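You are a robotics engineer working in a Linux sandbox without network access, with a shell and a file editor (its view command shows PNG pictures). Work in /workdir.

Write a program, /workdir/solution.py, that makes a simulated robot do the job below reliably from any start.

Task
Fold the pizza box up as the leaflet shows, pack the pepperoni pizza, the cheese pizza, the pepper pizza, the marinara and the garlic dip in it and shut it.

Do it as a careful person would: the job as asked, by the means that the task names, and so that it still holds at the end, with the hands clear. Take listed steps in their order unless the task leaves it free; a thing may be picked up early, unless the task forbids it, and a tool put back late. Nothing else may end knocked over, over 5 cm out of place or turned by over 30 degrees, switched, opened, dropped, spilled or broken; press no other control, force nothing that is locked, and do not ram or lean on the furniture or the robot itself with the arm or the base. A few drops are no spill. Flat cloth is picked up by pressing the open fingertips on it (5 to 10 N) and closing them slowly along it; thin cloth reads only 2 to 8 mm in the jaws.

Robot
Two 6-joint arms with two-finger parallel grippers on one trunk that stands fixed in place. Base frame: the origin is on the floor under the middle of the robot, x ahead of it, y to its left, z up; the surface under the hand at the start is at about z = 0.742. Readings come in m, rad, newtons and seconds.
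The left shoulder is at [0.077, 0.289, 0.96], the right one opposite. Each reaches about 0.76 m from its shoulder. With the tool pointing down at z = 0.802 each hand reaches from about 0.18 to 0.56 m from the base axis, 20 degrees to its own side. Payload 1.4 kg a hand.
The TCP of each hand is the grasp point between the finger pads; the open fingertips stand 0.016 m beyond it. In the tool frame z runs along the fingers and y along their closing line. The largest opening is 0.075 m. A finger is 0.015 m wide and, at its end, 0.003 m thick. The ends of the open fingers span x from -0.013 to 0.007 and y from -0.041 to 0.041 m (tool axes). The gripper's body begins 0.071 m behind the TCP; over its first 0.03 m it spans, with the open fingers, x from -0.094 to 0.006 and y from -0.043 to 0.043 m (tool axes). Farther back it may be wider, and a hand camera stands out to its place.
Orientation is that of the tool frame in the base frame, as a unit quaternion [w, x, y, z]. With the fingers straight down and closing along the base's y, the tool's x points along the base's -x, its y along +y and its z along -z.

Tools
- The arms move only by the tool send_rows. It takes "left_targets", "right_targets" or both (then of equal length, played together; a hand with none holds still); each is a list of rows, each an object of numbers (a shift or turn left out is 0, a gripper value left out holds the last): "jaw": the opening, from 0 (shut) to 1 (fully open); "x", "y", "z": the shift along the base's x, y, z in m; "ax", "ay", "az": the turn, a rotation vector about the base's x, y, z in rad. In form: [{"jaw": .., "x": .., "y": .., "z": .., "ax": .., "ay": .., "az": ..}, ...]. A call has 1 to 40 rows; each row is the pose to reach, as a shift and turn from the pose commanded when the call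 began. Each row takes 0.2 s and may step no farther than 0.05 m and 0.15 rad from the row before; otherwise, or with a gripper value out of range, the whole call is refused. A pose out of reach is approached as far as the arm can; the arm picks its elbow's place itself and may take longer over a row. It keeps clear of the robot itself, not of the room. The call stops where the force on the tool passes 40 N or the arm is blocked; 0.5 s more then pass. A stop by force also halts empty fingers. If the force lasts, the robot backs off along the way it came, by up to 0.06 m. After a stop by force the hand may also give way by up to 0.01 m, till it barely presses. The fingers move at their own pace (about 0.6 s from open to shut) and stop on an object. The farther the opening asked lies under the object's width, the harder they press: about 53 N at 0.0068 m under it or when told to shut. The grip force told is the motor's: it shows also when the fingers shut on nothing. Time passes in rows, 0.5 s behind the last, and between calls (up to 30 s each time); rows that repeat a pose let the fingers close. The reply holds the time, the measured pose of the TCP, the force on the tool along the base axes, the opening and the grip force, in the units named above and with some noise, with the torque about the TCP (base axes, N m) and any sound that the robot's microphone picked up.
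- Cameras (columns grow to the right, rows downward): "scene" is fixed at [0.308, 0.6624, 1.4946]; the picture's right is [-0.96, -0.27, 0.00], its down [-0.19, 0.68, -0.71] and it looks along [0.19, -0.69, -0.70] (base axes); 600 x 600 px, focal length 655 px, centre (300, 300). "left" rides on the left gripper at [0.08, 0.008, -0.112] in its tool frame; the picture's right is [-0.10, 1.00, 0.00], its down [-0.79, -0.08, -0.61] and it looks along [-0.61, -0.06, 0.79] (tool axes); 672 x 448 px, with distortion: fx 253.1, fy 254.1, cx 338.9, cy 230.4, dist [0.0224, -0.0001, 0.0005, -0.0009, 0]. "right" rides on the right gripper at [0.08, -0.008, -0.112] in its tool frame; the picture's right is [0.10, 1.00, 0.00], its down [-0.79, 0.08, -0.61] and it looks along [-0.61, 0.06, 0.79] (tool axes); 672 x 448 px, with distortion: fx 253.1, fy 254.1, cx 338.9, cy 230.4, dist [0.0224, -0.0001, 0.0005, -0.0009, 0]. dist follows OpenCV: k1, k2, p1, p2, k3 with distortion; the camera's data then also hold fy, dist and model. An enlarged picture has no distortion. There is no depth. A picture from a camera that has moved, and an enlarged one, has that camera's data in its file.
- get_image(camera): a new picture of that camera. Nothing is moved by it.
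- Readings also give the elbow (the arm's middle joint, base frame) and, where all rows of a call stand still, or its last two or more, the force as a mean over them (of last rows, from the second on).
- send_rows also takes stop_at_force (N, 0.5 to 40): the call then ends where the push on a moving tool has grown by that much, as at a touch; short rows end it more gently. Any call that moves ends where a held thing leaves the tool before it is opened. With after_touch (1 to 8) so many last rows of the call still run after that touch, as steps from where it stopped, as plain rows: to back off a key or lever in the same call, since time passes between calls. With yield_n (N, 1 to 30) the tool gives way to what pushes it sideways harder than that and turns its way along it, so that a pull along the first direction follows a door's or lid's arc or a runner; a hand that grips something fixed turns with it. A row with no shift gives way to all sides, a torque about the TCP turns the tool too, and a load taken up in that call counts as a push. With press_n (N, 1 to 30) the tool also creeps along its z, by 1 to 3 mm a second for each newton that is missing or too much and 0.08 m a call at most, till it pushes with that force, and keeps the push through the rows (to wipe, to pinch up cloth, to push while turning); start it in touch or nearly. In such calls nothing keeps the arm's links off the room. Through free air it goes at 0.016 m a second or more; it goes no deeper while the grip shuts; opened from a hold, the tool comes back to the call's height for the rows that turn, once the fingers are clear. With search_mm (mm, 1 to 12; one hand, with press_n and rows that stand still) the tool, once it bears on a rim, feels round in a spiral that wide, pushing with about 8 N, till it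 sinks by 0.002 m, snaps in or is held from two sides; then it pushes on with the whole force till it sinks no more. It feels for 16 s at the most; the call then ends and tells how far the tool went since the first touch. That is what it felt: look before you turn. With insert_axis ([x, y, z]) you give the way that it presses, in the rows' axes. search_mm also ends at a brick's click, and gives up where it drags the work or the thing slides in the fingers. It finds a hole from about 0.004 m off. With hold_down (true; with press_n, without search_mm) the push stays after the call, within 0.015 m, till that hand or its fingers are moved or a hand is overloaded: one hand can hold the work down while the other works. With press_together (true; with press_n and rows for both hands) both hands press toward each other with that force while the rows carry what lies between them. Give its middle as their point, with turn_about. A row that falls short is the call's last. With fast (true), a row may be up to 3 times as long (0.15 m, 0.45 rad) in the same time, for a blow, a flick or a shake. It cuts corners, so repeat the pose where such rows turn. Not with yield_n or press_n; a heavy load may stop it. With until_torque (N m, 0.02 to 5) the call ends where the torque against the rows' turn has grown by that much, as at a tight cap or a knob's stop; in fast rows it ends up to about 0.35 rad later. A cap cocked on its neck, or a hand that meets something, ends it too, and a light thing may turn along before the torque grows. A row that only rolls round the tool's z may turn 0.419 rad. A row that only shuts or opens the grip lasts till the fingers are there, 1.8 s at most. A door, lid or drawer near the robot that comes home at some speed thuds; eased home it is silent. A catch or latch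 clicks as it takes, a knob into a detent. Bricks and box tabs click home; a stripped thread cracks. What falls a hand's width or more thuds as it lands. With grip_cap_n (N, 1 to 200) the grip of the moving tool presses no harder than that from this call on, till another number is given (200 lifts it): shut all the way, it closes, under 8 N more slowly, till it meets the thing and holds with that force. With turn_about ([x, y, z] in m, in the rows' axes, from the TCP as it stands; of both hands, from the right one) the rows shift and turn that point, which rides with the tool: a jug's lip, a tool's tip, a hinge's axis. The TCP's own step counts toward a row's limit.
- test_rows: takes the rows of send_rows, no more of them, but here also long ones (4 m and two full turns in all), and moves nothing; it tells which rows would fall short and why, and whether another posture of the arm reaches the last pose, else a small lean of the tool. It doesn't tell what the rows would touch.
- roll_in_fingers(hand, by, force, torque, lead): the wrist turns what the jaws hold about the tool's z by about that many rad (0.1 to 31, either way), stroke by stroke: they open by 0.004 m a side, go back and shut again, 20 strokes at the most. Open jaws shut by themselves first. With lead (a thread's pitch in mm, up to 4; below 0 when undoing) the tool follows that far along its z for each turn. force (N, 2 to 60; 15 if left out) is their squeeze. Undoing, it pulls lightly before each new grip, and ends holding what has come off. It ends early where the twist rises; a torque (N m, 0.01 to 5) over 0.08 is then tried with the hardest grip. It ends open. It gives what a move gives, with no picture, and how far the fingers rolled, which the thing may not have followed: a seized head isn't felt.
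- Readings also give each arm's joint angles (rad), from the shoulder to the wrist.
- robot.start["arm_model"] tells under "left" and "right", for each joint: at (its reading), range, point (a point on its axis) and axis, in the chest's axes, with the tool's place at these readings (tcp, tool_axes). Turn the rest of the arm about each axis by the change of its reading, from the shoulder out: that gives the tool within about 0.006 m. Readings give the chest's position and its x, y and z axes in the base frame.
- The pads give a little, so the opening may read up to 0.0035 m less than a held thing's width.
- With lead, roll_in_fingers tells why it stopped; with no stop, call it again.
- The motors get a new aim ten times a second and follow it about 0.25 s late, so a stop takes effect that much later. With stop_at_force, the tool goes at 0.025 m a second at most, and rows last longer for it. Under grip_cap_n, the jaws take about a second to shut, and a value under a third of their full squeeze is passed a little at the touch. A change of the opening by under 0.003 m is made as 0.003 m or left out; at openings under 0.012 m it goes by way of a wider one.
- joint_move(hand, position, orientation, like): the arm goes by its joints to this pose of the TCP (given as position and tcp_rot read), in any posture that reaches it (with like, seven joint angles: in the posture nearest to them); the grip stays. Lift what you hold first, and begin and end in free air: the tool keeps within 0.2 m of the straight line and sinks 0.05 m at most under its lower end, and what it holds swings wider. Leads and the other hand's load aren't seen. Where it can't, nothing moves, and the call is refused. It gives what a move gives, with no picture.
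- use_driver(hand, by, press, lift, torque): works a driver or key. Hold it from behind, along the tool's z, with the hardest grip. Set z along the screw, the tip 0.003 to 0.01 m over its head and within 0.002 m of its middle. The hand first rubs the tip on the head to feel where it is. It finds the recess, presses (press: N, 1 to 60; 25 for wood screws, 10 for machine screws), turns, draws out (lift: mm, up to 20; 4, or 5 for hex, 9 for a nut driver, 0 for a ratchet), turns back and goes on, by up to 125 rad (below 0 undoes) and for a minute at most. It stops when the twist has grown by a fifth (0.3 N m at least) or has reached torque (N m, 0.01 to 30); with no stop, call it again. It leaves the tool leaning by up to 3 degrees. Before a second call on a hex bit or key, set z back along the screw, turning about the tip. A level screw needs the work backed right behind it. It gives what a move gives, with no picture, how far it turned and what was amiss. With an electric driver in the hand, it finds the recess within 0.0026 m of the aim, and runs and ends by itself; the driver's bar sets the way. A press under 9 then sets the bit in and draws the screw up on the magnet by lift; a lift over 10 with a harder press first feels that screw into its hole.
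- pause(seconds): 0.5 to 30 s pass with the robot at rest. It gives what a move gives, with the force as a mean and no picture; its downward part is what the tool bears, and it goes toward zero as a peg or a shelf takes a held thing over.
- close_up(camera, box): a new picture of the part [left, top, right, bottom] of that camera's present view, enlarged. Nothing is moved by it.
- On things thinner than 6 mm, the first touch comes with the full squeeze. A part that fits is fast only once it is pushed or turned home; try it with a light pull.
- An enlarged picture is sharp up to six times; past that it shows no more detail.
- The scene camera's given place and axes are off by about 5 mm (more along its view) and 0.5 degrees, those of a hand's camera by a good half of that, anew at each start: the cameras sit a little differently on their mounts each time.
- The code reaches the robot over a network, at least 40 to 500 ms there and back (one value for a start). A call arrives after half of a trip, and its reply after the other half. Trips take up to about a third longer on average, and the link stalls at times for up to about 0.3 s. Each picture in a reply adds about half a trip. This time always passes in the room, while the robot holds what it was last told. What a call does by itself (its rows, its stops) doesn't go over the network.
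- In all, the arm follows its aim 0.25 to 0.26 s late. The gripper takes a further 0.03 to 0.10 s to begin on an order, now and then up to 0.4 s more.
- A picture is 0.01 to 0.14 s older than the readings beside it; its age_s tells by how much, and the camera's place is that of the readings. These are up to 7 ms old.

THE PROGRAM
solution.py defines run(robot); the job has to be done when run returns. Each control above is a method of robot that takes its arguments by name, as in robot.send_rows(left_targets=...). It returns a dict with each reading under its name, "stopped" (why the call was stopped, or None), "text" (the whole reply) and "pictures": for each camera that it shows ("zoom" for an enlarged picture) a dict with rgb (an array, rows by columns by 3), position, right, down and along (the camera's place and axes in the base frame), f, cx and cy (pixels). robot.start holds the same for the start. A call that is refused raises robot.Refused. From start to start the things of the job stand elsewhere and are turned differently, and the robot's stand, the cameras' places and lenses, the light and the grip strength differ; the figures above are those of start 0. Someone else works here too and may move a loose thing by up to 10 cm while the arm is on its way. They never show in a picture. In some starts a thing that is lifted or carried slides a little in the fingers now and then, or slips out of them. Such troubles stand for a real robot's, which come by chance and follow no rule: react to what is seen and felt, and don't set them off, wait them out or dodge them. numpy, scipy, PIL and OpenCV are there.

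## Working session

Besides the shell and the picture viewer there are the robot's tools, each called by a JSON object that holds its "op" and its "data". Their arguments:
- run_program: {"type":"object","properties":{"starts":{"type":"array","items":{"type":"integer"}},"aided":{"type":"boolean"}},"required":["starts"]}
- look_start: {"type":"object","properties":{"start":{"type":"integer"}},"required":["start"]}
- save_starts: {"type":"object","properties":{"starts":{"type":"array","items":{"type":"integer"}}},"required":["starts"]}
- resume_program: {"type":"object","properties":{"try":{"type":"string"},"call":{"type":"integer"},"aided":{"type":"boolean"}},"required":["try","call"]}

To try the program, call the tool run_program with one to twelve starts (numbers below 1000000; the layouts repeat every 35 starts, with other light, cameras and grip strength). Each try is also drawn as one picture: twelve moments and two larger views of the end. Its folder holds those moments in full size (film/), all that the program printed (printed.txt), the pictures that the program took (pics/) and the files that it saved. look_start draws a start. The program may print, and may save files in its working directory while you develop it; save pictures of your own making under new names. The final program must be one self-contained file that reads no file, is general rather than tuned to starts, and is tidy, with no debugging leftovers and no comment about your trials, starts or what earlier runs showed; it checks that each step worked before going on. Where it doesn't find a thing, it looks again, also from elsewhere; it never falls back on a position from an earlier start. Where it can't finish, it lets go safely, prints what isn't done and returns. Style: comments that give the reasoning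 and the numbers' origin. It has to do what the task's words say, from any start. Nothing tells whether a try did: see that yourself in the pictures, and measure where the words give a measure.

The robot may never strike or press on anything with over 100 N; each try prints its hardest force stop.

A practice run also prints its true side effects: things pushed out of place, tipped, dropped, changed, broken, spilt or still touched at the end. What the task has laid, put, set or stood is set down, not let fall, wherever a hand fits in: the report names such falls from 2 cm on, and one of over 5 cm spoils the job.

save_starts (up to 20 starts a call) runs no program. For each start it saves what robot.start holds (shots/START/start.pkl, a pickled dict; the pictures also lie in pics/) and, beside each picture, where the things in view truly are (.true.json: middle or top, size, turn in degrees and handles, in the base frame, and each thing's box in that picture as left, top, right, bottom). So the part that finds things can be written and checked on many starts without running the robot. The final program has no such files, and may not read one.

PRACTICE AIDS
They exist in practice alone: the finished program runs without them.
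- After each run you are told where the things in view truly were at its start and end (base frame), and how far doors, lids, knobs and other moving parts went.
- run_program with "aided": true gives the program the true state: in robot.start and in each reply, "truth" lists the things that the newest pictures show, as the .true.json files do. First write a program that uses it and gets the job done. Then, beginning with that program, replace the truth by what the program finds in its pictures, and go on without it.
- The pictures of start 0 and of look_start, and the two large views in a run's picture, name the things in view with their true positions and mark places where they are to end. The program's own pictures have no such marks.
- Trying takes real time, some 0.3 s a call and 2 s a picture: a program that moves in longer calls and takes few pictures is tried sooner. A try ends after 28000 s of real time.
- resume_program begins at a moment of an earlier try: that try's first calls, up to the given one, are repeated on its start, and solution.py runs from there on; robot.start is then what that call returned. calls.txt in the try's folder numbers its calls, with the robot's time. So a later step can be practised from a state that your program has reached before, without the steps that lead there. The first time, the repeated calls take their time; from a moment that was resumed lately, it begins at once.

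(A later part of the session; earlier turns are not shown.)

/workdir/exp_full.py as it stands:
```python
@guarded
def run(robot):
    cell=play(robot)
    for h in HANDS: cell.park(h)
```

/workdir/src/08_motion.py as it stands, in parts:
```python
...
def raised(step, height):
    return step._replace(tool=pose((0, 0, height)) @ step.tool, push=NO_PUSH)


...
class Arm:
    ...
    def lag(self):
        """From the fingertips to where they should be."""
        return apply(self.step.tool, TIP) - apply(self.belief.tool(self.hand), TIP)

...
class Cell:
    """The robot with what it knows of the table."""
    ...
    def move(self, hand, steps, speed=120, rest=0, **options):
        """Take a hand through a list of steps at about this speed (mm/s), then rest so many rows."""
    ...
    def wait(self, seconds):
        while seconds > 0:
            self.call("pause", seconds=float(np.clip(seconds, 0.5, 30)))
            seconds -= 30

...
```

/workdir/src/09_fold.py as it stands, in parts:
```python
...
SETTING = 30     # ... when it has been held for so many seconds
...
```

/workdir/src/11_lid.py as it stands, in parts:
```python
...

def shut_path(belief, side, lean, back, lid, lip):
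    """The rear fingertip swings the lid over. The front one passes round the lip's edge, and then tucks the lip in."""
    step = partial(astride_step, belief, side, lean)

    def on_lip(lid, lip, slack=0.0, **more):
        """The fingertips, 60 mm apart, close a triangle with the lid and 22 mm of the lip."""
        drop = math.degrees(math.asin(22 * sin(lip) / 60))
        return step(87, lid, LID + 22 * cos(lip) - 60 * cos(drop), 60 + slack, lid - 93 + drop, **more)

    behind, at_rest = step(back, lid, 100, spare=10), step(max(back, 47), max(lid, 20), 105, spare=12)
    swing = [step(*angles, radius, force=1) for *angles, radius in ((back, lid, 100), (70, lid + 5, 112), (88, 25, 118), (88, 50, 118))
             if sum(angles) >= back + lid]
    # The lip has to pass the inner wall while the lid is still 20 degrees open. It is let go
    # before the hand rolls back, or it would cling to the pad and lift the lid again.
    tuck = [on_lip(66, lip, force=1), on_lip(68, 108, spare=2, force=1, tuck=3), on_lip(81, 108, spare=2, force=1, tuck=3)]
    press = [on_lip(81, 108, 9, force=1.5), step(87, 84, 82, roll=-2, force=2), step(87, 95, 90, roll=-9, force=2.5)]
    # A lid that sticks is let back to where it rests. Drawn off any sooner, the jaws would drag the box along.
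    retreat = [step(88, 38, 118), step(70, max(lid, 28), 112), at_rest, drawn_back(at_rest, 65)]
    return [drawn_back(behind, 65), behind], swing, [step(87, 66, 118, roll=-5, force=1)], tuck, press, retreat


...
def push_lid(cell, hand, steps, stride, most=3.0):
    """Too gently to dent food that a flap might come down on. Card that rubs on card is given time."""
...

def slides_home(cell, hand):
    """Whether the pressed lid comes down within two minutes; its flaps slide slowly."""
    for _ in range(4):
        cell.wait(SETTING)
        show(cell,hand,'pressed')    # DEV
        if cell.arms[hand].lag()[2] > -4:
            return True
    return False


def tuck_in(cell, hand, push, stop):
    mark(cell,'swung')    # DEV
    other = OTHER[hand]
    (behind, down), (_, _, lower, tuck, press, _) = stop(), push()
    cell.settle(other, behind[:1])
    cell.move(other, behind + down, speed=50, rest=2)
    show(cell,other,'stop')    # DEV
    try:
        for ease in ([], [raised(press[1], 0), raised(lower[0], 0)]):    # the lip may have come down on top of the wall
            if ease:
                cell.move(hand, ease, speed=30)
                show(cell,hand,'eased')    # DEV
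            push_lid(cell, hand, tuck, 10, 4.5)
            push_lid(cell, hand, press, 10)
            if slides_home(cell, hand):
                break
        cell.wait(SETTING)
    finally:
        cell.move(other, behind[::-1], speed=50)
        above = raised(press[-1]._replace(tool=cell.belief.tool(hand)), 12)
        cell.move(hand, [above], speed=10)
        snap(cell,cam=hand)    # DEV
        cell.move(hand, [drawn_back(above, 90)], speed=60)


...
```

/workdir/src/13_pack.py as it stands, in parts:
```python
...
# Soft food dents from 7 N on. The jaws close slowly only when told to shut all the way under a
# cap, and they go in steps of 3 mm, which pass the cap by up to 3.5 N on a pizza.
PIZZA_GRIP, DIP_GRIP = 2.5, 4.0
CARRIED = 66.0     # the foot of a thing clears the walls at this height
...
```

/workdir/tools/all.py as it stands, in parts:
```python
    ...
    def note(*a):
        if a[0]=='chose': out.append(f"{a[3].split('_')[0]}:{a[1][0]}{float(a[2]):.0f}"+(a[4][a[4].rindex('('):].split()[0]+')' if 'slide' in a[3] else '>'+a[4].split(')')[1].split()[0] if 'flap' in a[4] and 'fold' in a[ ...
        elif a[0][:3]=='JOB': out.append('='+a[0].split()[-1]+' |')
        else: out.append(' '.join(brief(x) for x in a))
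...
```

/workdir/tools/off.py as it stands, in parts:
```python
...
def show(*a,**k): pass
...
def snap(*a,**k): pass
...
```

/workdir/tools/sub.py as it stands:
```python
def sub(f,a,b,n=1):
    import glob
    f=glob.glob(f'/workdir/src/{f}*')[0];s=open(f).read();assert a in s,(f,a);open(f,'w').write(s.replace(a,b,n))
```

```bash
cd /workdir && python3 - <<'EOF'
exec(open('tools/sub.py').read())
sub('11','def shut_path(belief, side, lean, back, lid, lip):','''# The box and the back wall give way, so the lip ends about 10 degrees short of the aim. It passes
# the inner wall from 93 degrees on; where it has come down on the wall, it is bent farther.
TUCKS = (117, 126, 135)


def shut_path(belief, side, lean, back, lid, lip, tucked=TUCKS[0]):''')
sub('11','on_lip(68, 108, spare=2, force=1, tuck=3), on_lip(81, 108, spare=2, force=1, tuck=3)]','on_lip(68, tucked, spare=2, force=1, tuck=3.3), on_lip(81, tucked, spare=2, force=1, tuck=3.3)]')
sub('11','on_lip(81, 108, 9, force=1.5)','on_lip(81, TUCKS[0], 13, force=1.5)')
sub('11','''def slides_home(cell, hand):
    """Whether the pressed lid comes down within two minutes; its flaps slide slowly."""
    for _ in range(4):
        cell.wait(SETTING)
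        show(cell,hand,'pressed')    # DEV
        if cell.arms[hand].lag()[2] > -4:
            return True
    return False
''','''def comes_down(cell, hand, steps, most):
    """Whether the lid follows these steps within two minutes; its flaps slide slowly."""
    push_lid(cell, hand, steps, 10, most)
    for _ in range(5):
        if cell.arms[hand].lag()[2] > -3.2:
            return True
        cell.wait(SETTING)
        show(cell,hand,'pressed')    # DEV
    return False
''')
sub('11','''    (behind, down), (_, _, lower, tuck, press, _) = stop(), push()
''','''    (behind, down), (_, _, lower, _, press, _) = stop(), push()
''')
sub('11','''        for ease in ([], [raised(press[1], 0), raised(lower[0], 0)]):    # the lip may have come down on top of the wall
            if ease:
                cell.move(hand, ease, speed=30)
                show(cell,hand,'eased')    # DEV
            push_lid(cell, hand, tuck, 10, 4.5)
            push_lid(cell, hand, press, 10)
            if slides_home(cell, hand):
                break
        cell.wait(SETTING)
''','''        for tucked in TUCKS:
            if tucked > TUCKS[0]:
                cell.move(hand, [raised(press[1], 4), raised(lower[0], 0)], speed=30)
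                show(cell,hand,'eased')    # DEV
            inside = comes_down(cell, hand, push(tucked)[3], 4.5) or tucked == TUCKS[-1]
            if inside and comes_down(cell, hand, press, 3):
                break
        cell.wait(2 * SETTING)
        show(cell,hand,'pressed')    # DEV
''')
sub('13','PIZZA_GRIP, DIP_GRIP = 2.5, 4.0','PIZZA_GRIP, DIP_GRIP = 3.0, 4.0')
sub('13','which pass the cap by up to 3.5 N on a pizza','which pass the cap by up to 3 N on a pizza')
EOF
cat src/12_food.py | sed -n 95,175p
```

```text
    def colours_at(points):
        return np.transpose([sample(colours[..., channel], points) for channel in range(3)])

    shown, place = visible(on_top(guess, shape.points + 2 * shape.normals)), guess
    if shown.mean() < 0.6:
        return 0, guess
    points, normals, spacing, half = shape.points[shown], shape.normals[shown], 0.33, 50
    across = points[:, None] + normals[:, None] * spacing * np.arange(-half, half + 1)[:, None]
    for stride in (2.0, 0.8, 0.3):
        # How steeply the tint falls on the way out across each point, and how far each change would move that point.
        profiles = sample(image, on_top(place, across.reshape(-1, 2))).reshape(len(points), -1)
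        falls = np.maximum(-gaussian_filter1d(profiles, 1.5, order=1) / spacing, 0)
        eye = apply(inverse(place), camera[:3, 3])
        slopes = np.c_[normals, np.sum((points - eye[:2]) * normals, 1) / (eye[2] - shape.level),
                       np.radians(points[:, 0] * normals[:, 1] - points[:, 1] * normals[:, 0])]
        changes = stride * CHANGES * (1, 1, 1, shape is not DIP)
        index = np.clip(np.int32(changes @ slopes.T / spacing + half + 0.5), 0, 2 * half)
        merits = gaussian_filter1d(np.log1p(falls / 0.03), 1.5 * stride)[np.arange(len(points)), index].mean(1)
        best = np.argmax(merits - ((place[2, 3] + changes[:, 2] - guess[2, 3]) / 40) ** 2)
        place = place @ pose(changes[best, :3], rz(changes[best, 3]))
    score = np.tanh(gaussian_filter1d(falls, 3)[np.arange(len(points)), index[best]] / 0.025).mean()
    rim = shape.points[:60]
    *inside, border = (on_top(place, share * rim + (1 - share) * rim.mean(0)) for share in (0.2, 0.35, 0.5, 0.65, 0.85))
    inside, border = (points[visible(points)] for points in (np.vstack(inside), border))
    if len(inside) < 140 or len(border) < 35 or named(shape, colours_at(inside), np.median(colours_at(border), 0)) != name:
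        return 0, guess
    return score * min(shown.mean() + 0.15, 1), place


def find_food(belief, view, expected, middle, reach):
    """The poses of the food that a picture shows within reach of a point, or where it is expected."""
    step, found = 2.0, {}
    xs, ys = (np.arange(value - reach, value + reach, step) for value in middle[:2])
    height = belief["box"][2] + 22    # the tops, be it on the board, on the table or in the box
    colours, seen = from_above(belief, view, xs, ys, height)
    for name, shape in FOOD.items():
        # A crust is hard to tell from the board. It is taken to start on the left; 8 mm of error would do no harm.
        way = yaw_of(expected[name]) if name in expected else -90
        fits = [fit_food(belief, view, name, pose((xs[row], ys[column], height - shape.level), rz(yaw)))
                for row, column, yaw in likely_places(name, way, colours, seen, step)]
        if name in expected:
            score, place = fit_food(belief, view, name, expected[name])
            fits.append((score + 0.12, place))
        score, place = max(fits, key=lambda fit: fit[0], default=(0, None))
        tell_food(name,fits)    # DEV
        if score > WELL_SEEN:
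            found[name] = place
    return found


def note_food(cell, view, middle, reach=190):
    """Take in the food that a picture shows, and give its names."""
    found = find_food(cell.belief, view, cell.food, middle, reach)
    for name, place in found.items():
        cell.put_food(name, place)
    return set(found)


def look_for(cell, name):
    """Look where a thing last was or else behind the other food, also with the scene camera, and then all over the table."""
    first = sorted((place[:3, 3] + (40, 0, 0) for place in cell.loose.values()), key=lambda point: point[0])[-1:]
    spots = 3 * ([cell.food[name][:3, 3]] if name in cell.food else first)
    spots += [apply(cell.lane, (x, y, 0)) for y in (250, 120, 380, 0) for x in (-20, 120, 260)]
    for number, spot in enumerate(spots):
        hand = nearer_hand(spot)
        cell.park(OTHER[hand])
        with contextlib.suppress(Trouble):
            view = cell.view_of(hand, spot + (0, 0, 20), 220, (0, -60, 60)[number % 3])
            cell.belief.see_box(view)
            if name in note_food(cell, view, spot):
                return
        if number % 3 == 2 and name in note_food(cell, cell.close_up(spot, 330), spot, 330):
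            return
    raise Trouble(f"the {name} isn't to be found")
```

```bash
cd /workdir && cat > exp_drop.py <<'EOF'
_mv=Cell.move
def move(self,hand,steps,speed=120,rest=0,**k):
    if len(steps)==10 and len(steps[0].load):
        rng=_S.setdefault('rng',np.random.default_rng(int(self.lane[0,3]*100)));done=_S.setdefault('dropped',set());key=len(self.packed)
        if key not in done and not _S.get('last') and rng.random()<.4:
            done.add(key);n=int(rng.choice([1,2,3,3,4,4,5,5,6,7,8,10]));note('FORCED DROP',n);_S['last']=1
            _mv(self,hand,steps[:n],speed,1)
            s=steps[n-1]._replace(squeeze=False,gap=52);self.arms[hand].step=s
            _mv(self,hand,[s],speed,2);snap(self,r=300)
            steps=steps[n-1:]
        else: _S['last']=0
    return _mv(self,hand,steps,speed,rest,**k)
Cell.move=move
EOF
cat exp_drop.py exp_full.py > exp.py; ./mk; cp -r src old/src_v16; cat tools/sh.py | head -30; timeout 500 python3 tools/all.py 14 15 2>&1 | tail -8 | cut -c1-400
```

```text
import os;os.environ['OPENBLAS_NUM_THREADS']='1'
import sys,time
exec(open('/workdir/tools/off.py').read());VERB=False
A=dict(left=90,right=90,left_front_ear=88,right_front_ear=88,left_back_ear=89,right_back_ear=89,front=88,top=86,inner=96,left_flap=91,right_flap=91,lip=67,back=42,lid=0)
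def shutcell(n,x=360,yaw=0,left=0,**k):
    c=fake(n,**{**A,**k});c.belief.covariance*=.01;with_food(c,n);c.belief.put_box(in_lane(c,x,yaw,left))
    for k,w in WAYS_IN.items(): c.put_food(k,c.belief.box@pose((*w[-1][:2],1.5)))
    return c
if __name__=='__main__':
  for n in map(int,sys.argv[1:]):
    out=[]
    for x in (330,360,390):
        for yaw in(-35,-20,0,20):
            c=shutcell(n,x,yaw);r=plan_shutting(c);out.append(f'{r[0]:.0f}{(r[1] or " ")[0]}')
        out.append('|')
    print(n,c.lane[:2,3].round(),*out,flush=True)
14 [ 374. -145.   14.] prise:r0 prise:r0 fold:r0 =93 | prise:r12 prise:r10 fold:r10 =91 | fold:r3 =83 | fold:r11 =68 | fold:r1 =85 | fold:r16 =64 | fold:r10 =88 | fold:l3 =91 | slide:r0(430) tip:l5 fold:r4 double:r1 roll:l6 ridge 4 (-70 20 0) =1 | slide:r0(252) prise:r0 prise:r0 fold:r14>155 =93 | prise:r2 prise:r1 fold:r14>155 =93 | prise:r0 prise:r0 fold:r3 =67 | slide:l0(340) tip:r7 raise:l2 =4
15 [ 465. -183.    3.] prise:r0 prise:r0 fold:r0 =93 | prise:r12 prise:r10 fold:r10 =91 | slide:r0(400) fold:r8 =83 | fold:r18 =68 | fold:r6 =85 | fold:r16 =64 | fold:r11 =88 | slide:r0(430) fold:r33 =55 | fold:r17 =88 | tip:r8 fold:r8 double:r2 roll:l6 ridge 4 (-70 20 0) =1 | slide:r0(252) prise:r0 prise:r0 fold:r14>155 =93 | prise:r2 prise:r1 fold:r14>155 =93 | prise:r0 prise:r0 fold:r3 =67 | sl
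```

```bash
cd /workdir && timeout 500 python3 tools/sh.py 14 15 0 7 16 2>&1 | tail -8 | cut -c1-400
```

```text
14 [ 374. -145.] inf  inf  21l 16l | inf  inf  inf  20l | inf  inf  inf  55l |
15 [ 465. -183.] inf  inf  inf  20l | inf  inf  inf  21l | inf  inf  inf  86l |
0 [ 313. -191.] inf  inf  inf  21l | inf  inf  inf  22l | inf  inf  inf  inf  |
7 [ 356. -136.] inf  inf  13l 15l | inf  inf  inf  19l | inf  inf  inf  56l |
16 [ 324. -105.] inf  inf  13l 42l | inf  inf  inf  17l | inf  inf  inf  56l |
```

{"op": "run_program", "data": {"starts": [49,74,76,77,79,80,82,83,85,87,88,89], "aided": true}}

```text
start 49: the program ran to its end; ended at 2817 s after 875 calls; force stops 0; side effects: none; picture: runs/091_start49/film.png
truly, at the start (base frame, m): pizza box middle [0.374, -0.145, 0.749], turned -76.0 degrees; pepperoni pizza middle [0.571, 0.135, 0.765], turned -86.0 degrees; pizza box inside top [0.376, -0.145, 0.75], turned -76.0 degrees; cheese pizza middle [0.497, 0.131, 0.765], turned -85.0 degrees; pepper pizza middle [0.423, 0.128, 0.765], turned -88.0 degrees; marinara middle [0.349, 0.164, 0.766], turned -87.0 degrees; garlic dip middle [0.353, 0.084, 0.766], turned -87.0 degrees; pizza box left front ear middle [0.247, -0.057, 0.749], turned to -0.0 degrees (shut 90.0, open 0.0); orange t-shirt middle [0.348, 0.369, 0.774], its own corners (two of the hem, then the upper outer ends) [[0.373, 0.315, 0.753], [0.325, 0.339, 0.749], [0.381, 0.38, 0.748], [0.202, 0.361, 0.754]], the middle of its top edge [0.308, 0.407, 0.749], 20% lying open; pizza box left side middle [0.347, -0.032, 0.749], turned to 0.0 degrees (shut 90.0, open 0.0); pizza box front wall middle [0.276, -0.17, 0.749], turned to -0.0 degrees (shut 90.0, open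 0.0); pizza box wall top middle [0.249, -0.176, 0.749], turned to -0.0 degrees (shut 90.0, open 0.0); pizza box inner wall middle [0.222, -0.183, 0.749], turned to 0.0 degrees (shut 90.0, open 0.0); wooden serving board middle [0.456, 0.129, 0.751], turned -87.0 degrees; pizza box left back ear middle [0.445, -0.009, 0.749], turned to 0.0 degrees (shut 90.0, open 0.0); yo-yo middle [0.56, 0.264, 0.763], turned -87.0 degrees
truly, at the end (base frame, m): pizza box middle [0.348, -0.15, 0.749], turned -67.0 degrees; pepperoni pizza middle [0.356, -0.095, 0.76], turned 23.0 degrees; cheese pizza middle [0.38, -0.145, 0.76], turned 23.0 degrees; pepper pizza middle [0.398, -0.192, 0.76], turned -157.0 degrees; marinara middle [0.332, -0.204, 0.761], turned 26.0 degrees; garlic dip middle [0.298, -0.128, 0.761], turned 24.0 degrees; orange t-shirt middle [0.348, 0.369, 0.774], its own corners (two of the hem, then the upper outer ends) [[0.373, 0.315, 0.753], [0.325, 0.339, 0.749], [0.381, 0.38, 0.748], [0.202, 0.361, 0.754]], the middle of its top edge [0.308, 0.407, 0.749], 20% lying open; folded orange t-shirt middle [0.358, -0.42, 0.778], turned -81.0 degrees; folded orange t-shirt middle [0.361, -0.425, 0.757], turned -84.0 degrees; pizza box right side middle [0.385, -0.234, 0.773], turned to 89.9 degrees (shut 90.0, open 0.0); pizza box right lid wing middle [0.387, -0.228, 0.779], turned to 90.5 degrees (shut 90.0, open 0.0); pizza box wall top middle [0.281, -0.179, 0.798], turned to 88.5 degrees (shut 90.0, open 0.0); pizza box lid flap middle [0.289, -0.176, 0.777], turned to 86.8 degrees (shut 90.0, open 0.0); pizza box front wall middle [0.278, -0.18, 0.773], turned to 89.4 degrees (shut 90.0, open 0.0); pizza box lid middle [0.355, -0.147, 0.797], turned to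 92.9 degrees (shut 90.0, open 0.0); pizza box right back ear middle [0.441, -0.179, 0.773], turned to 89.4 degrees (shut 90.0, open 0.0)
truly, parts that move: pizza box left front ear turns from 90 (shut) to 0 (open) degrees: -0 at the start, -53.1 to 137.8 on the way, 89.6 at the end; pizza box left side turns from 90 (shut) to 0 (open) degrees: 0 at the start, 0 to 154.6 on the way, 89.3 at the end; pizza box front wall turns from 90 (shut) to 0 (open) degrees: -0 at the start, -0.2 to 90.6 on the way, 89.4 at the end; pizza box wall top turns from 90 (shut) to 0 (open) degrees: -0 at the start, -0.4 to 90.8 on the way, 88.5 at the end; pizza box inner wall turns from 90 (shut) to 0 (open) degrees: 0 at the start, 0 to 154.9 on the way, 90.7 at the end; pizza box left back ear turns from 90 (shut) to 0 (open) degrees: 0 at the start, -53.5 to 152.1 on the way, 89.4 at the end; pizza box right front ear turns from 90 (shut) to 0 (open) degrees: -0 at the start, -43.8 to 139.7 on the way, 89.6 at the end; pizza box right side turns from 90 (shut) to 0 (open) degrees: 0 at the start, 0 to 152.1 on the way, 89.9 at the end
Trouble when trying to fold the left side up: the right hand has missed the card
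Trouble when trying to pack the cheese pizza: the cheese pizza isn't in the left hand

start 74: the program ran to its end; ended at 3251 s after 975 calls; force stops 1, the hardest at 40 N; side effects: marinara was let fall 4 cm into its place; picture: runs/091_start74/film.png
truly, at the start (base frame, m): pizza box middle [0.402, -0.183, 0.742], turned -87.0 degrees; pepperoni pizza middle [0.569, 0.097, 0.758], turned -85.0 degrees; pizza box inside top [0.404, -0.183, 0.744], turned -87.0 degrees; cheese pizza middle [0.495, 0.091, 0.758], turned -83.0 degrees; pepper pizza middle [0.421, 0.085, 0.758], turned -86.0 degrees; marinara middle [0.346, 0.12, 0.759], turned -86.0 degrees; garlic dip middle [0.353, 0.04, 0.759], turned -86.0 degrees; pizza box left front ear middle [0.294, -0.072, 0.742], turned to -0.0 degrees (shut 90.0, open 0.0); pizza box front wall middle [0.301, -0.188, 0.742], turned to -0.0 degrees (shut 90.0, open 0.0); pizza box left side middle [0.396, -0.067, 0.742], turned to 0.0 degrees (shut 90.0, open 0.0); pizza box wall top middle [0.273, -0.19, 0.742], turned to -0.0 degrees (shut 90.0, open 0.0); pizza box inner wall middle [0.246, -0.191, 0.742], turned to 0.0 degrees (shut 90.0, open 0.0); pizza box left back ear middle [0.497, -0.063, 0.742], turned to 0.0 degrees (shut 90.0, open 0.0); pizza box right front ear middle [0.305, -0.304, 0.742], turned to -0.0 degrees (shut 90.0, open 0.0); pizza box back wall middle [0.503, -0.179, 0.742], turned to -0.0 degrees (shut 90.0, open 0.0); orange t-shirt middle [0.35, 0.327, 0.767], its own corners (two of the hem, then the upper outer ends) [[0.378, 0.275, 0.746], [0.329, 0.296, 0.742], [0.382, 0.34, 0.742], [0.205, 0.311, 0.748]], the middle of its top edge [0.307, 0.363, 0.742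], 20% lying open
truly, at the end (base frame, m): pizza box middle [0.369, -0.172, 0.742], turned -110.0 degrees; pepperoni pizza middle [0.412, -0.139, 0.753], turned -20.0 degrees; pizza box inside top [0.37, -0.173, 0.744], turned -110.0 degrees; cheese pizza middle [0.392, -0.19, 0.753], turned -20.0 degrees; pepper pizza middle [0.377, -0.237, 0.753], turned 159.0 degrees; marinara middle [0.34, 0.119, 0.759], turned -94.0 degrees; garlic dip middle [0.352, 0.04, 0.759], turned -86.0 degrees; pizza box left lid wing middle [0.545, -0.144, 0.839], turned to 91.2 degrees (shut 90.0, open 0.0); folded orange t-shirt middle [0.401, -0.454, 0.772], turned -89.0 degrees; pizza box right lid wing middle [0.486, -0.307, 0.839], turned to 92.0 degrees (shut 90.0, open 0.0); pizza box right side middle [0.337, -0.259, 0.767], turned to 89.7 degrees (shut 90.0, open 0.0); pizza box lid flap middle [0.57, -0.245, 0.89], turned to 62.2 degrees (shut 90.0, open 0.0); folded orange t-shirt middle [0.403, -0.461, 0.751], turned -89.0 degrees; pizza box lid middle [0.525, -0.229, 0.823], turned to -0.0 degrees (shut 90.0, open 0.0); pizza box left back ear middle [0.46, -0.137, 0.767], turned to 87.9 degrees (shut 90.0, open 0.0); pizza box left side middle [0.4, -0.086, 0.767], turned to 89.3 degrees (shut 90.0, open 0.0)
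truly, parts that move: pizza box left front ear turns from 90 (shut) to 0 (open) degrees: -0 at the start, -43.6 to 137.2 on the way, 89.6 at the end; pizza box front wall turns from 90 (shut) to 0 (open) degrees: -0 at the start, -2.1 to 90.7 on the way, 89.4 at the end; pizza box left side turns from 90 (shut) to 0 (open) degrees: 0 at the start, 0 to 151.9 on the way, 89.3 at the end; pizza box wall top turns from 90 (shut) to 0 (open) degrees: -0 at the start, -0.1 to 90.9 on the way, 89 at the end; pizza box inner wall turns from 90 (shut) to 0 (open) degrees: 0 at the start, 0 to 155 on the way, 90.1 at the end; pizza box left back ear turns from 90 (shut) to 0 (open) degrees: 0 at the start, -44 to 149.1 on the way, 87.9 at the end; pizza box right front ear turns from 90 (shut) to 0 (open) degrees: -0 at the start, -13.6 to 140.3 on the way, 89.6 at the end; pizza box back wall turns from 90 (shut) to 0 (open) degrees: -0 at the start, -1.3 to 89.4 on the way, 42.1 at the end
Trouble when trying to fold the left back ear in: stopped in row 9 (left hand): the force on the tool passed its limit at 40 N (the readings are from after the stop); the commanded pose is now the measured one
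Trouble when trying to pack the pepper pizza: the pepper pizza isn't in the right hand
Trouble when trying to pack the marinara: the marinara isn't in the right hand
Trouble when trying to pack the marinara: the marinara doesn't stay in its place
Trouble when trying to pack the marinara: the marinara doesn't stay in its place
Trouble when trying to pack the marinara: the marinara doesn't stay in its place
Trouble when trying to pack the marinara: the marinara doesn't stay in its place

start 76: the program ran to its end; ended at 2898 s after 868 calls; force stops 0; side effects: none; picture: runs/091_start76/film.png
truly, at the start (base frame, m): pizza box middle [0.375, -0.102, 0.736], turned -97.0 degrees; pepperoni pizza middle [0.534, 0.157, 0.752], turned -84.0 degrees; pizza box inside top [0.377, -0.102, 0.738], turned -97.0 degrees; cheese pizza middle [0.46, 0.15, 0.752], turned -82.0 degrees; pepper pizza middle [0.387, 0.144, 0.752], turned -85.0 degrees; marinara middle [0.311, 0.178, 0.753], turned -85.0 degrees; garlic dip middle [0.318, 0.098, 0.753], turned -85.0 degrees; pizza box front wall middle [0.274, -0.09, 0.736], turned to -0.0 degrees (shut 90.0, open 0.0); pizza box wall top middle [0.247, -0.087, 0.736], turned to -0.0 degrees (shut 90.0, open 0.0); wooden serving board middle [0.42, 0.147, 0.739], turned -85.0 degrees; pizza box inner wall middle [0.22, -0.083, 0.736], turned to 0.0 degrees (shut 90.0, open 0.0); pizza box left side middle [0.389, 0.013, 0.736], turned to 0.0 degrees (shut 90.0, open 0.0); pizza box left front ear middle [0.287, 0.025, 0.736], turned to -0.0 degrees (shut 90.0, open 0.0); pizza box right side middle [0.361, -0.218, 0.736], turned to 0.0 degrees (shut 90.0, open 0.0); orange t-shirt middle [0.316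, 0.389, 0.761], its own corners (two of the hem, then the upper outer ends) [[0.342, 0.335, 0.74], [0.294, 0.359, 0.736], [0.349, 0.4, 0.736], [0.17, 0.38, 0.742]], the middle of its top edge [0.276, 0.427, 0.736], 20% lying open; pizza box right front ear middle [0.259, -0.205, 0.736], turned to -0.0 degrees (shut 90.0, open 0.0)
truly, at the end (base frame, m): pizza box middle [0.353, -0.095, 0.736], turned -77.0 degrees; pepperoni pizza middle [0.37, -0.04, 0.747], turned 14.0 degrees; pizza box inside top [0.355, -0.094, 0.738], turned -77.0 degrees; cheese pizza middle [0.384, -0.095, 0.747], turned 13.0 degrees; pepper pizza middle [0.393, -0.145, 0.747], turned 11.0 degrees; marinara middle [0.326, -0.139, 0.748], turned -159.0 degrees; garlic dip middle [0.309, -0.065, 0.748], turned 17.0 degrees; folded orange t-shirt middle [0.328, -0.384, 0.766], turned -88.0 degrees; orange t-shirt middle [0.316, 0.389, 0.761], its own corners (two of the hem, then the upper outer ends) [[0.342, 0.335, 0.74], [0.294, 0.359, 0.736], [0.349, 0.4, 0.736], [0.17, 0.38, 0.742]], the middle of its top edge [0.276, 0.427, 0.736], 20% lying open; folded orange t-shirt middle [0.326, -0.394, 0.745], turned -91.0 degrees; crayons middle [0.513, 0.39, 0.745], turned -81.0 degrees; pizza box right side middle [0.373, -0.184, 0.761], turned to 89.5 degrees (shut 90.0, open 0.0); pizza box right lid wing middle [0.376, -0.177, 0.765], turned to 93.7 degrees (shut 90.0, open 0.0); pizza box right front ear middle [0.295, -0.172, 0.761], turned to 89.6 degrees (shut 90.0, open 0.0); yo-yo middle [0.529, 0.286, 0.751], turned -87.0 degrees; prize tray middle [0.55, -0.36, 0.75], turned -93.0 degrees
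truly, parts that move: pizza box front wall turns from 90 (shut) to 0 (open) degrees: -0 at the start, -4 to 90.7 on the way, 89.4 at the end; pizza box wall top turns from 90 (shut) to 0 (open) degrees: -0 at the start, -0.4 to 87 on the way, 84.9 at the end; pizza box inner wall turns from 90 (shut) to 0 (open) degrees: 0 at the start, 0 to 154.8 on the way, 94.3 at the end; pizza box left side turns from 90 (shut) to 0 (open) degrees: 0 at the start, 0 to 147 on the way, 89.5 at the end; pizza box left front ear turns from 90 (shut) to 0 (open) degrees: -0 at the start, -25.4 to 140 on the way, 89.6 at the end; pizza box right side turns from 90 (shut) to 0 (open) degrees: 0 at the start, 0 to 146.7 on the way, 89.5 at the end; pizza box right front ear turns from 90 (shut) to 0 (open) degrees: -0 at the start, -24.9 to 139.8 on the way, 89.6 at the end; pizza box right back ear turns from 90 (shut) to 0 (open) degrees: 0 at the start, -25.3 to 154.1 on the way, 89.4 at the end
Trouble when trying to pack the cheese pizza: the cheese pizza isn't in the left hand
Trouble when trying to pack the marinara: the marinara isn't in the left hand

start 77: the program ran to its end; ended at 2717 s after 691 calls; force stops 1, the hardest at 40 N; side effects: none; picture: runs/091_start77/film.png
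truly, at the start (base frame, m): pizza box middle [0.356, -0.136, 0.732], turned -105.0 degrees; pepperoni pizza middle [0.659, 0.075, 0.748], turned -93.0 degrees; pizza box inside top [0.358, -0.137, 0.733], turned -105.0 degrees; cheese pizza middle [0.586, 0.08, 0.748], turned -91.0 degrees; pepper pizza middle [0.512, 0.086, 0.748], turned -94.0 degrees; marinara middle [0.443, 0.131, 0.749], turned -94.0 degrees; garlic dip middle [0.437, 0.051, 0.749], turned -94.0 degrees; pizza box back wall middle [0.454, -0.163, 0.732], turned to -0.0 degrees (shut 90.0, open 0.0); pizza box right side middle [0.325, -0.248, 0.732], turned to 0.0 degrees (shut 90.0, open 0.0); pizza box front wall middle [0.259, -0.109, 0.732], turned to -0.0 degrees (shut 90.0, open 0.0); pizza box left side middle [0.387, -0.024, 0.732], turned to 0.0 degrees (shut 90.0, open 0.0); pizza box wall top middle [0.232, -0.102, 0.732], turned to -0.0 degrees (shut 90.0, open 0.0); pizza box right back ear middle [0.423, -0.275, 0.732], turned to 0.0 degrees (shut 90.0, open 0.0); pizza box right front ear middle [0.227, -0.221, 0.732], turned to -0.0 degrees (shut 90.0, open 0.0); pizza box left back ear middle [0.484, -0.051, 0.732], turned to 0.0 degrees (shut 90.0, open 0.0); pizza box inner wall middle [0.206, -0.095, 0.732], turned to -0.0 degrees (shut 90.0, open 0.0)
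truly, at the end (base frame, m): pizza box middle [0.372, -0.133, 0.732], turned -108.0 degrees; pepperoni pizza middle [0.659, 0.075, 0.748], turned -93.0 degrees; pizza box inside top [0.374, -0.134, 0.733], turned -108.0 degrees; cheese pizza middle [0.586, 0.08, 0.748], turned -91.0 degrees; pepper pizza middle [0.512, 0.086, 0.748], turned -94.0 degrees; marinara middle [0.443, 0.131, 0.749], turned -94.0 degrees; garlic dip middle [0.437, 0.051, 0.749], turned -94.0 degrees; pizza box right back ear middle [0.423, -0.217, 0.757], turned to 90.1 degrees (shut 90.0, open 0.0); pizza box left back ear middle [0.463, -0.094, 0.757], turned to 86.9 degrees (shut 90.0, open 0.0); pizza box lid middle [0.551, -0.19, 0.778], turned to -0.5 degrees (shut 90.0, open 0.0); pizza box back wall middle [0.467, -0.163, 0.741], turned to 22.9 degrees (shut 90.0, open 0.0); pizza box right lid wing middle [0.522, -0.27, 0.797], turned to 94.2 degrees (shut 90.0, open 0.0); pizza box left lid wing middle [0.573, -0.106, 0.797], turned to 91.0 degrees (shut 90.0, open 0.0); pizza box right side middle [0.344, -0.221, 0.756], turned to 89.0 degrees (shut 90.0, open 0.0); pizza box lid flap middle [0.616, -0.21, 0.825], turned to 62.8 degrees (shut 90.0, open 0.0); pizza box wall top middle [0.302, -0.111, 0.781], turned to 85.8 degrees (shut 90.0, open 0.0)
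truly, parts that move: pizza box back wall turns from 90 (shut) to 0 (open) degrees: -0 at the start, -1.3 to 55.9 on the way, 22.9 at the end; pizza box right side turns from 90 (shut) to 0 (open) degrees: 0 at the start, 0 to 144.8 on the way, 89 at the end; pizza box front wall turns from 90 (shut) to 0 (open) degrees: -0 at the start, -2.6 to 90.6 on the way, 89.4 at the end; pizza box left side turns from 90 (shut) to 0 (open) degrees: 0 at the start, 0 to 152.7 on the way, 89.1 at the end; pizza box wall top turns from 90 (shut) to 0 (open) degrees: -0 at the start, -0.4 to 87.6 on the way, 85.8 at the end; pizza box right back ear turns from 90 (shut) to 0 (open) degrees: 0 at the start, -20.1 to 154.2 on the way, 90.1 at the end; pizza box right front ear turns from 90 (shut) to 0 (open) degrees: -0 at the start, -19.8 to 140 on the way, 89.6 at the end; pizza box left back ear turns from 90 (shut) to 0 (open) degrees: 0 at the start, -46.8 to 146.9 on the way, 86.9 at the end
Trouble when trying to fold the left side up: stopped in row 9 (right hand): the force on the tool passed its limit at 40 N (the readings are from after the stop); the commanded pose is now the measured one
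Trouble when trying to roll the front wall over and lock it: no arm can get there
Trouble when trying to raise the back wall and the lid: no arm can get there
Trouble when trying to raise the back wall and the lid: no arm can get there
Trouble when trying to raise the back wall and the lid: no arm can get there
Trouble when trying to raise the back wall and the lid: no arm can get there
Trouble when trying to raise the back wall and the lid: no arm can get there

start 79: the program ran to its end; ended at 3023 s after 840 calls; force stops 0; side effects: none; picture: runs/091_start79/film.png
truly, at the start (base frame, m): pizza box middle [0.425, -0.095, 0.744], turned -97.0 degrees; pepperoni pizza middle [0.621, 0.171, 0.759], turned -84.0 degrees; pizza box inside top [0.426, -0.095, 0.745], turned -97.0 degrees; cheese pizza middle [0.547, 0.163, 0.759], turned -82.0 degrees; pepper pizza middle [0.474, 0.156, 0.759], turned -85.0 degrees; marinara middle [0.398, 0.189, 0.761], turned -84.0 degrees; garlic dip middle [0.406, 0.109, 0.761], turned -84.0 degrees; pizza box inner wall middle [0.269, -0.077, 0.744], turned to 0.0 degrees (shut 90.0, open 0.0); pizza box wall top middle [0.296, -0.08, 0.744], turned to -0.0 degrees (shut 90.0, open 0.0); pizza box front wall middle [0.324, -0.083, 0.744], turned to -0.0 degrees (shut 90.0, open 0.0); pizza box right front ear middle [0.309, -0.199, 0.744], turned to -0.0 degrees (shut 90.0, open 0.0); pizza box left front ear middle [0.336, 0.032, 0.744], turned to -0.0 degrees (shut 90.0, open 0.0); orange t-shirt middle [0.386, 0.393, 0.769], its own corners (two of the hem, then the upper outer ends) [[0.414, 0.34, 0.748], [0.365, 0.362, 0.744], [0.418, 0.406, 0.743], [0.241, 0.377, 0.749]], the middle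 of its top edge [0.344, 0.429, 0.744], 20% lying open; pizza box right side middle [0.411, -0.211, 0.744], turned to 0.0 degrees (shut 90.0, open 0.0); pizza box left side middle [0.438, 0.02, 0.744], turned to 0.0 degrees (shut 90.0, open 0.0); pizza box back wall middle [0.525, -0.107, 0.744], turned to -0.0 degrees (shut 90.0, open 0.0)
truly, at the end (base frame, m): pizza box middle [0.317, -0.081, 0.744], turned -98.0 degrees; pepperoni pizza middle [0.621, 0.171, 0.759], turned -84.0 degrees; pizza box inside top [0.319, -0.081, 0.745], turned -98.0 degrees; cheese pizza middle [0.547, 0.163, 0.759], turned -82.0 degrees; pepper pizza middle [0.391, -0.002, 0.802], turned -43.0 degrees; marinara middle [0.398, 0.189, 0.761], turned -84.0 degrees; garlic dip middle [0.406, 0.109, 0.761], turned -84.0 degrees; orange t-shirt middle [0.386, 0.393, 0.769], its own corners (two of the hem, then the upper outer ends) [[0.414, 0.34, 0.748], [0.365, 0.362, 0.744], [0.418, 0.406, 0.743], [0.241, 0.377, 0.749]], the middle of its top edge [0.344, 0.429, 0.744], 20% lying open; pizza box lid flap middle [0.53, -0.112, 0.891], turned to 62.5 degrees (shut 90.0, open 0.0); pizza box right lid wing middle [0.46, -0.188, 0.84], turned to 93.5 degrees (shut 90.0, open 0.0); pizza box lid middle [0.482, -0.105, 0.824], turned to 0.0 degrees (shut 90.0, open 0.0); pizza box left lid wing middle [0.484, -0.019, 0.84], turned to 96.1 degrees (shut 90.0, open 0.0); pizza box wall top middle [0.245, -0.07, 0.793], turned to 85.9 degrees (shut 90.0, open 0.0); pizza box right back ear middle [0.38, -0.155, 0.769], turned to 91.3 degrees (shut 90.0, open 0.0); pizza box left back ear middle [0.401, -0.028, 0.768], turned to 85.8 degrees (shut 90.0, open 0.0); pizza box back wall middle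 [0.411, -0.095, 0.76], turned to 41.9 degrees (shut 90.0, open 0.0)
truly, parts that move: pizza box inner wall turns from 90 (shut) to 0 (open) degrees: 0 at the start, 0 to 154.9 on the way, 93.3 at the end; pizza box wall top turns from 90 (shut) to 0 (open) degrees: -0 at the start, -0.3 to 87.7 on the way, 85.9 at the end; pizza box front wall turns from 90 (shut) to 0 (open) degrees: -0 at the start, -4.1 to 90.7 on the way, 89.4 at the end; pizza box right front ear turns from 90 (shut) to 0 (open) degrees: -0 at the start, -18.7 to 140.1 on the way, 89.6 at the end; pizza box left front ear turns from 90 (shut) to 0 (open) degrees: -0 at the start, -32.5 to 140.2 on the way, 89.6 at the end; pizza box right side turns from 90 (shut) to 0 (open) degrees: 0 at the start, 0 to 144.4 on the way, 89 at the end; pizza box left side turns from 90 (shut) to 0 (open) degrees: 0 at the start, 0 to 149.2 on the way, 89.2 at the end; pizza box back wall turns from 90 (shut) to 0 (open) degrees: -0 at the start, -1.4 to 88.3 on the way, 41.9 at the end
Trouble when trying to fold the left side up: a path is out of the right arm's reach
Trouble when trying to pack the pepper pizza: the pepper pizza isn't in the left hand
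Trouble when trying to pack the pepper pizza: the pepper pizza isn't to be found
Trouble when trying to pack the pepper pizza: the pepper pizza isn't to be found
Trouble when trying to pack the pepper pizza: the pepper pizza isn't to be found
Trouble when trying to pack the pepper pizza: the pepper pizza isn't to be found

start 80: the program ran to its end; ended at 3069 s after 945 calls; force stops 0; side effects: garlic dip was let fall 4 cm into its place; picture: runs/091_start80/film.png
truly, at the start (base frame, m): pizza box middle [0.381, -0.158, 0.739], turned -94.0 degrees; pepperoni pizza middle [0.582, 0.08, 0.755], turned -96.0 degrees; pizza box inside top [0.383, -0.158, 0.74], turned -94.0 degrees; cheese pizza middle [0.509, 0.088, 0.755], turned -94.0 degrees; pepper pizza middle [0.435, 0.096, 0.755], turned -97.0 degrees; marinara middle [0.368, 0.144, 0.756], turned -96.0 degrees; garlic dip middle [0.359, 0.065, 0.756], turned -96.0 degrees; pizza box front wall middle [0.28, -0.152, 0.739], turned to -0.0 degrees (shut 90.0, open 0.0); pizza box wall top middle [0.252, -0.15, 0.739], turned to -0.0 degrees (shut 90.0, open 0.0); pizza box inner wall middle [0.225, -0.148, 0.739], turned to 0.0 degrees (shut 90.0, open 0.0); pizza box left front ear middle [0.286, -0.036, 0.739], turned to -0.0 degrees (shut 90.0, open 0.0); pizza box left side middle [0.388, -0.042, 0.739], turned to 0.0 degrees (shut 90.0, open 0.0); pizza box right front ear middle [0.271, -0.268, 0.739], turned to -0.0 degrees (shut 90.0, open 0.0); pizza box right side middle [0.374, -0.274, 0.739], turned to 0.0 degrees (shut 90.0, open 0.0); pizza box back wall middle [0.482, -0.165, 0.739], turned to -0.0 degrees (shut 90.0, open 0.0); orange t-shirt middle [0.399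, 0.347, 0.764], its own corners (two of the hem, then the upper outer ends) [[0.416, 0.289, 0.743], [0.373, 0.32, 0.739], [0.434, 0.352, 0.738], [0.254, 0.362, 0.744]], the middle of its top edge [0.366, 0.391, 0.739], 20% lying open
truly, at the end (base frame, m): pizza box middle [0.378, -0.146, 0.739], turned -109.0 degrees; pepperoni pizza middle [0.418, -0.109, 0.75], turned -19.0 degrees; pizza box inside top [0.38, -0.147, 0.74], turned -109.0 degrees; cheese pizza middle [0.404, -0.162, 0.75], turned -19.0 degrees; pepper pizza middle [0.388, -0.21, 0.75], turned 160.0 degrees; marinara middle [0.329, -0.169, 0.751], turned -165.0 degrees; garlic dip middle [0.365, -0.067, 0.762], turned -28.0 degrees; orange t-shirt middle [0.399, 0.347, 0.764], its own corners (two of the hem, then the upper outer ends) [[0.416, 0.289, 0.743], [0.373, 0.32, 0.739], [0.434, 0.352, 0.738], [0.254, 0.362, 0.744]], the middle of its top edge [0.366, 0.391, 0.739], 20% lying open; pizza box right lid wing middle [0.499, -0.279, 0.834], turned to 94.2 degrees (shut 90.0, open 0.0); pizza box lid flap middle [0.583, -0.218, 0.884], turned to 63.2 degrees (shut 90.0, open 0.0); pizza box lid middle [0.537, -0.202, 0.818], turned to 0.0 degrees (shut 90.0, open 0.0); pizza box left lid wing middle [0.556, -0.116, 0.834], turned to 90.1 degrees (shut 90.0, open 0.0); pizza box wall top middle [0.309, -0.122, 0.788], turned to 85.5 degrees (shut 90.0, open 0.0); pizza box right back ear middle [0.428, -0.232, 0.764], turned to 85.1 degrees (shut 90.0, open 0.0); pizza box back wall middle [0.468, -0.178, 0.755], turned to 41.0 degrees (shut 90.0, open 0.0); pizza box left back ear middle [0.47, -0.11, 0.764], turned to 87.8 degrees (shut 90.0, open 0.0)
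truly, parts that move: pizza box front wall turns from 90 (shut) to 0 (open) degrees: -0 at the start, -4.7 to 90.7 on the way, 89.4 at the end; pizza box wall top turns from 90 (shut) to 0 (open) degrees: -0 at the start, -0.4 to 87.4 on the way, 85.5 at the end; pizza box inner wall turns from 90 (shut) to 0 (open) degrees: 0 at the start, 0 to 154.9 on the way, 93.7 at the end; pizza box left front ear turns from 90 (shut) to 0 (open) degrees: -0 at the start, -52.6 to 136.9 on the way, 89.6 at the end; pizza box left side turns from 90 (shut) to 0 (open) degrees: 0 at the start, 0 to 154.4 on the way, 89 at the end; pizza box right front ear turns from 90 (shut) to 0 (open) degrees: -0 at the start, -41.5 to 140.4 on the way, 89.6 at the end; pizza box right side turns from 90 (shut) to 0 (open) degrees: 0 at the start, 0 to 151.4 on the way, 89 at the end; pizza box back wall turns from 90 (shut) to 0 (open) degrees: -0 at the start, -1.3 to 87.6 on the way, 41 at the end
Trouble when trying to pack the garlic dip: the garlic dip isn't in the left hand
Trouble when trying to pack the garlic dip: the garlic dip isn't to be found
Trouble when trying to pack the garlic dip: the garlic dip isn't to be found
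Trouble when trying to pack the garlic dip: the garlic dip isn't to be found
Trouble when trying to pack the garlic dip: the garlic dip isn't to be found

start 82: the program ran to its end; ended at 2770 s after 839 calls; force stops 0; side effects: none; picture: runs/091_start82/film.png
truly, at the start (base frame, m): pizza box middle [0.35, -0.038, 0.746], turned -97.0 degrees; pepperoni pizza middle [0.585, 0.218, 0.762], turned -84.0 degrees; pizza box inside top [0.351, -0.038, 0.748], turned -97.0 degrees; cheese pizza middle [0.511, 0.211, 0.762], turned -82.0 degrees; pepper pizza middle [0.437, 0.204, 0.762], turned -85.0 degrees; marinara middle [0.362, 0.237, 0.763], turned -85.0 degrees; garlic dip middle [0.369, 0.157, 0.763], turned -85.0 degrees; pizza box front wall middle [0.249, -0.025, 0.746], turned to -0.0 degrees (shut 90.0, open 0.0); pizza box wall top middle [0.221, -0.022, 0.746], turned to -0.0 degrees (shut 90.0, open 0.0); pizza box inner wall middle [0.194, -0.018, 0.746], turned to -0.0 degrees (shut 90.0, open 0.0); orange t-shirt middle [0.35, 0.442, 0.771], its own corners (two of the hem, then the upper outer ends) [[0.378, 0.389, 0.75], [0.329, 0.41, 0.746], [0.383, 0.454, 0.746], [0.205, 0.426, 0.752]], the middle of its top edge [0.308, 0.478, 0.746], 20% lying open; pizza box left front ear middle [0.262, 0.09, 0.746], turned to -0.0 degrees (shut 90.0, open 0.0); pizza box right front ear middle [0.234, -0.14, 0.746], turned to -0.0 degrees (shut 90.0, open 0.0); pizza box left side middle [0.364, 0.078, 0.746], turned to 0.0 degrees (shut 90.0, open 0.0); wooden serving board middle [0.47, 0.207, 0.749], turned -85.0 degrees; pizza box right side middle [0.336, -0.153, 0.746], turned to 0.0 degrees (shut 90.0, open 0.0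)
truly, at the end (base frame, m): pizza box middle [0.355, -0.032, 0.746], turned -89.0 degrees; pepperoni pizza middle [0.383, 0.017, 0.757], turned 1.0 degrees; pizza box inside top [0.357, -0.032, 0.748], turned -89.0 degrees; pepper pizza middle [0.384, -0.088, 0.757], turned 1.0 degrees; garlic dip middle [0.317, 0.008, 0.758], turned 6.0 degrees; orange t-shirt middle [0.35, 0.442, 0.771], its own corners (two of the hem, then the upper outer ends) [[0.378, 0.389, 0.75], [0.329, 0.41, 0.746], [0.383, 0.454, 0.746], [0.205, 0.426, 0.752]], the middle of its top edge [0.308, 0.478, 0.746], 20% lying open; folded orange t-shirt middle [0.397, -0.325, 0.776], turned -83.0 degrees; folded orange t-shirt middle [0.395, -0.333, 0.755], turned -86.0 degrees; wooden serving board middle [0.47, 0.208, 0.749], turned -85.0 degrees; crayons middle [0.547, 0.451, 0.755], turned -79.0 degrees; yo-yo middle [0.567, 0.347, 0.761], turned -85.0 degrees; pizza box right side middle [0.356, -0.123, 0.771], turned to 91.5 degrees (shut 90.0, open 0.0); pizza box right lid wing middle [0.36, -0.117, 0.775], turned to 97.1 degrees (shut 90.0, open 0.0); pizza box right front ear middle [0.282, -0.094, 0.77], turned to 89.6 degrees (shut 90.0, open 0.0); prize tray middle [0.614, -0.296, 0.76], turned -85.0 degrees; pizza box left side middle [0.354, 0.06, 0.771], turned to 89.4 degrees (shut 90.0, open 0.0)
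truly, parts that move: pizza box front wall turns from 90 (shut) to 0 (open) degrees: -0 at the start, -0 to 90.7 on the way, 89.4 at the end; pizza box wall top turns from 90 (shut) to 0 (open) degrees: -0 at the start, -0.4 to 87.3 on the way, 85.3 at the end; pizza box inner wall turns from 90 (shut) to 0 (open) degrees: -0 at the start, -0 to 154.9 on the way, 93.9 at the end; pizza box left front ear turns from 90 (shut) to 0 (open) degrees: -0 at the start, -52.7 to 140.3 on the way, 89.6 at the end; pizza box right front ear turns from 90 (shut) to 0 (open) degrees: -0 at the start, -18.8 to 138.1 on the way, 89.6 at the end; pizza box left side turns from 90 (shut) to 0 (open) degrees: 0 at the start, 0 to 154.5 on the way, 89.4 at the end; pizza box right side turns from 90 (shut) to 0 (open) degrees: 0 at the start, 0 to 144.5 on the way, 91.5 at the end; pizza box right back ear turns from 90 (shut) to 0 (open) degrees: 0 at the start, -19.2 to 154.8 on the way, 89.6 at the end
Trouble when trying to pack the cheese pizza: the cheese pizza isn't in the left hand

start 83: the program ran to its end; ended at 2867 s after 901 calls; force stops 0; side effects: pz pepper broken; pz garlic was dropped, not set down; garlic dip was let fall 6 cm into its place; picture: runs/091_start83/film.png
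truly, at the start (base frame, m): pizza box middle [0.344, -0.1, 0.749], turned -100.0 degrees; pepperoni pizza middle [0.632, 0.144, 0.764], turned -91.0 degrees; pizza box inside top [0.345, -0.1, 0.75], turned -100.0 degrees; cheese pizza middle [0.558, 0.146, 0.764], turned -89.0 degrees; pepper pizza middle [0.484, 0.148, 0.764], turned -92.0 degrees; marinara middle [0.413, 0.19, 0.766], turned -91.0 degrees; garlic dip middle [0.411, 0.11, 0.766], turned -91.0 degrees; pizza box front wall middle [0.244, -0.082, 0.749], turned to -0.0 degrees (shut 90.0, open 0.0); pizza box wall top middle [0.217, -0.077, 0.749], turned to -0.0 degrees (shut 90.0, open 0.0); pizza box right side middle [0.323, -0.214, 0.749], turned to 0.0 degrees (shut 90.0, open 0.0); pizza box left side middle [0.364, 0.015, 0.749], turned to 0.0 degrees (shut 90.0, open 0.0); pizza box inner wall middle [0.19, -0.072, 0.749], turned to -0.0 degrees (shut 90.0, open 0.0); pizza box back wall middle [0.443, -0.118, 0.749], turned to -0.0 degrees (shut 90.0, open 0.0); pizza box right front ear middle [0.222, -0.196, 0.749], turned to -0.0 degrees (shut 90.0, open 0.0); pizza box left front ear middle [0.264, 0.033, 0.749], turned to -0.0 degrees (shut 90.0, open 0.0); pizza box right back ear middle [0.422, -0.232, 0.749], turned to 0.0 degrees (shut 90.0, open 0.0)
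truly, at the end (base frame, m): pizza box middle [0.365, -0.078, 0.749], turned -126.0 degrees; pepperoni pizza middle [0.411, -0.05, 0.759], turned -36.0 degrees; pizza box inside top [0.367, -0.079, 0.75], turned -126.0 degrees; cheese pizza middle [0.384, -0.099, 0.759], turned -36.0 degrees; pepper pizza middle [0.358, -0.139, 0.759], turned -36.0 degrees; marinara middle [0.312, -0.091, 0.761], turned -37.0 degrees; garlic dip middle [0.398, 0.05, 0.762], turned -63.0 degrees; folded orange t-shirt middle [0.38, -0.373, 0.778], turned -90.0 degrees; folded orange t-shirt middle [0.378, -0.381, 0.757], turned -93.0 degrees; pizza box left lid wing middle [0.544, -0.102, 0.844], turned to 93.4 degrees (shut 90.0, open 0.0); pizza box right lid wing middle [0.442, -0.241, 0.844], turned to 92.9 degrees (shut 90.0, open 0.0); pizza box wall top middle [0.306, -0.035, 0.798], turned to 85.6 degrees (shut 90.0, open 0.0); pizza box lid middle [0.501, -0.177, 0.828], turned to -0.0 degrees (shut 90.0, open 0.0); pizza box left back ear middle [0.464, -0.071, 0.773], turned to 86.2 degrees (shut 90.0, open 0.0); pizza box left side middle [0.42, -0.004, 0.773], turned to 89.2 degrees (shut 90.0, open 0.0); pizza box lid flap middle [0.541, -0.206, 0.894], turned to 63.6 degrees (shut 90.0, open 0.0)
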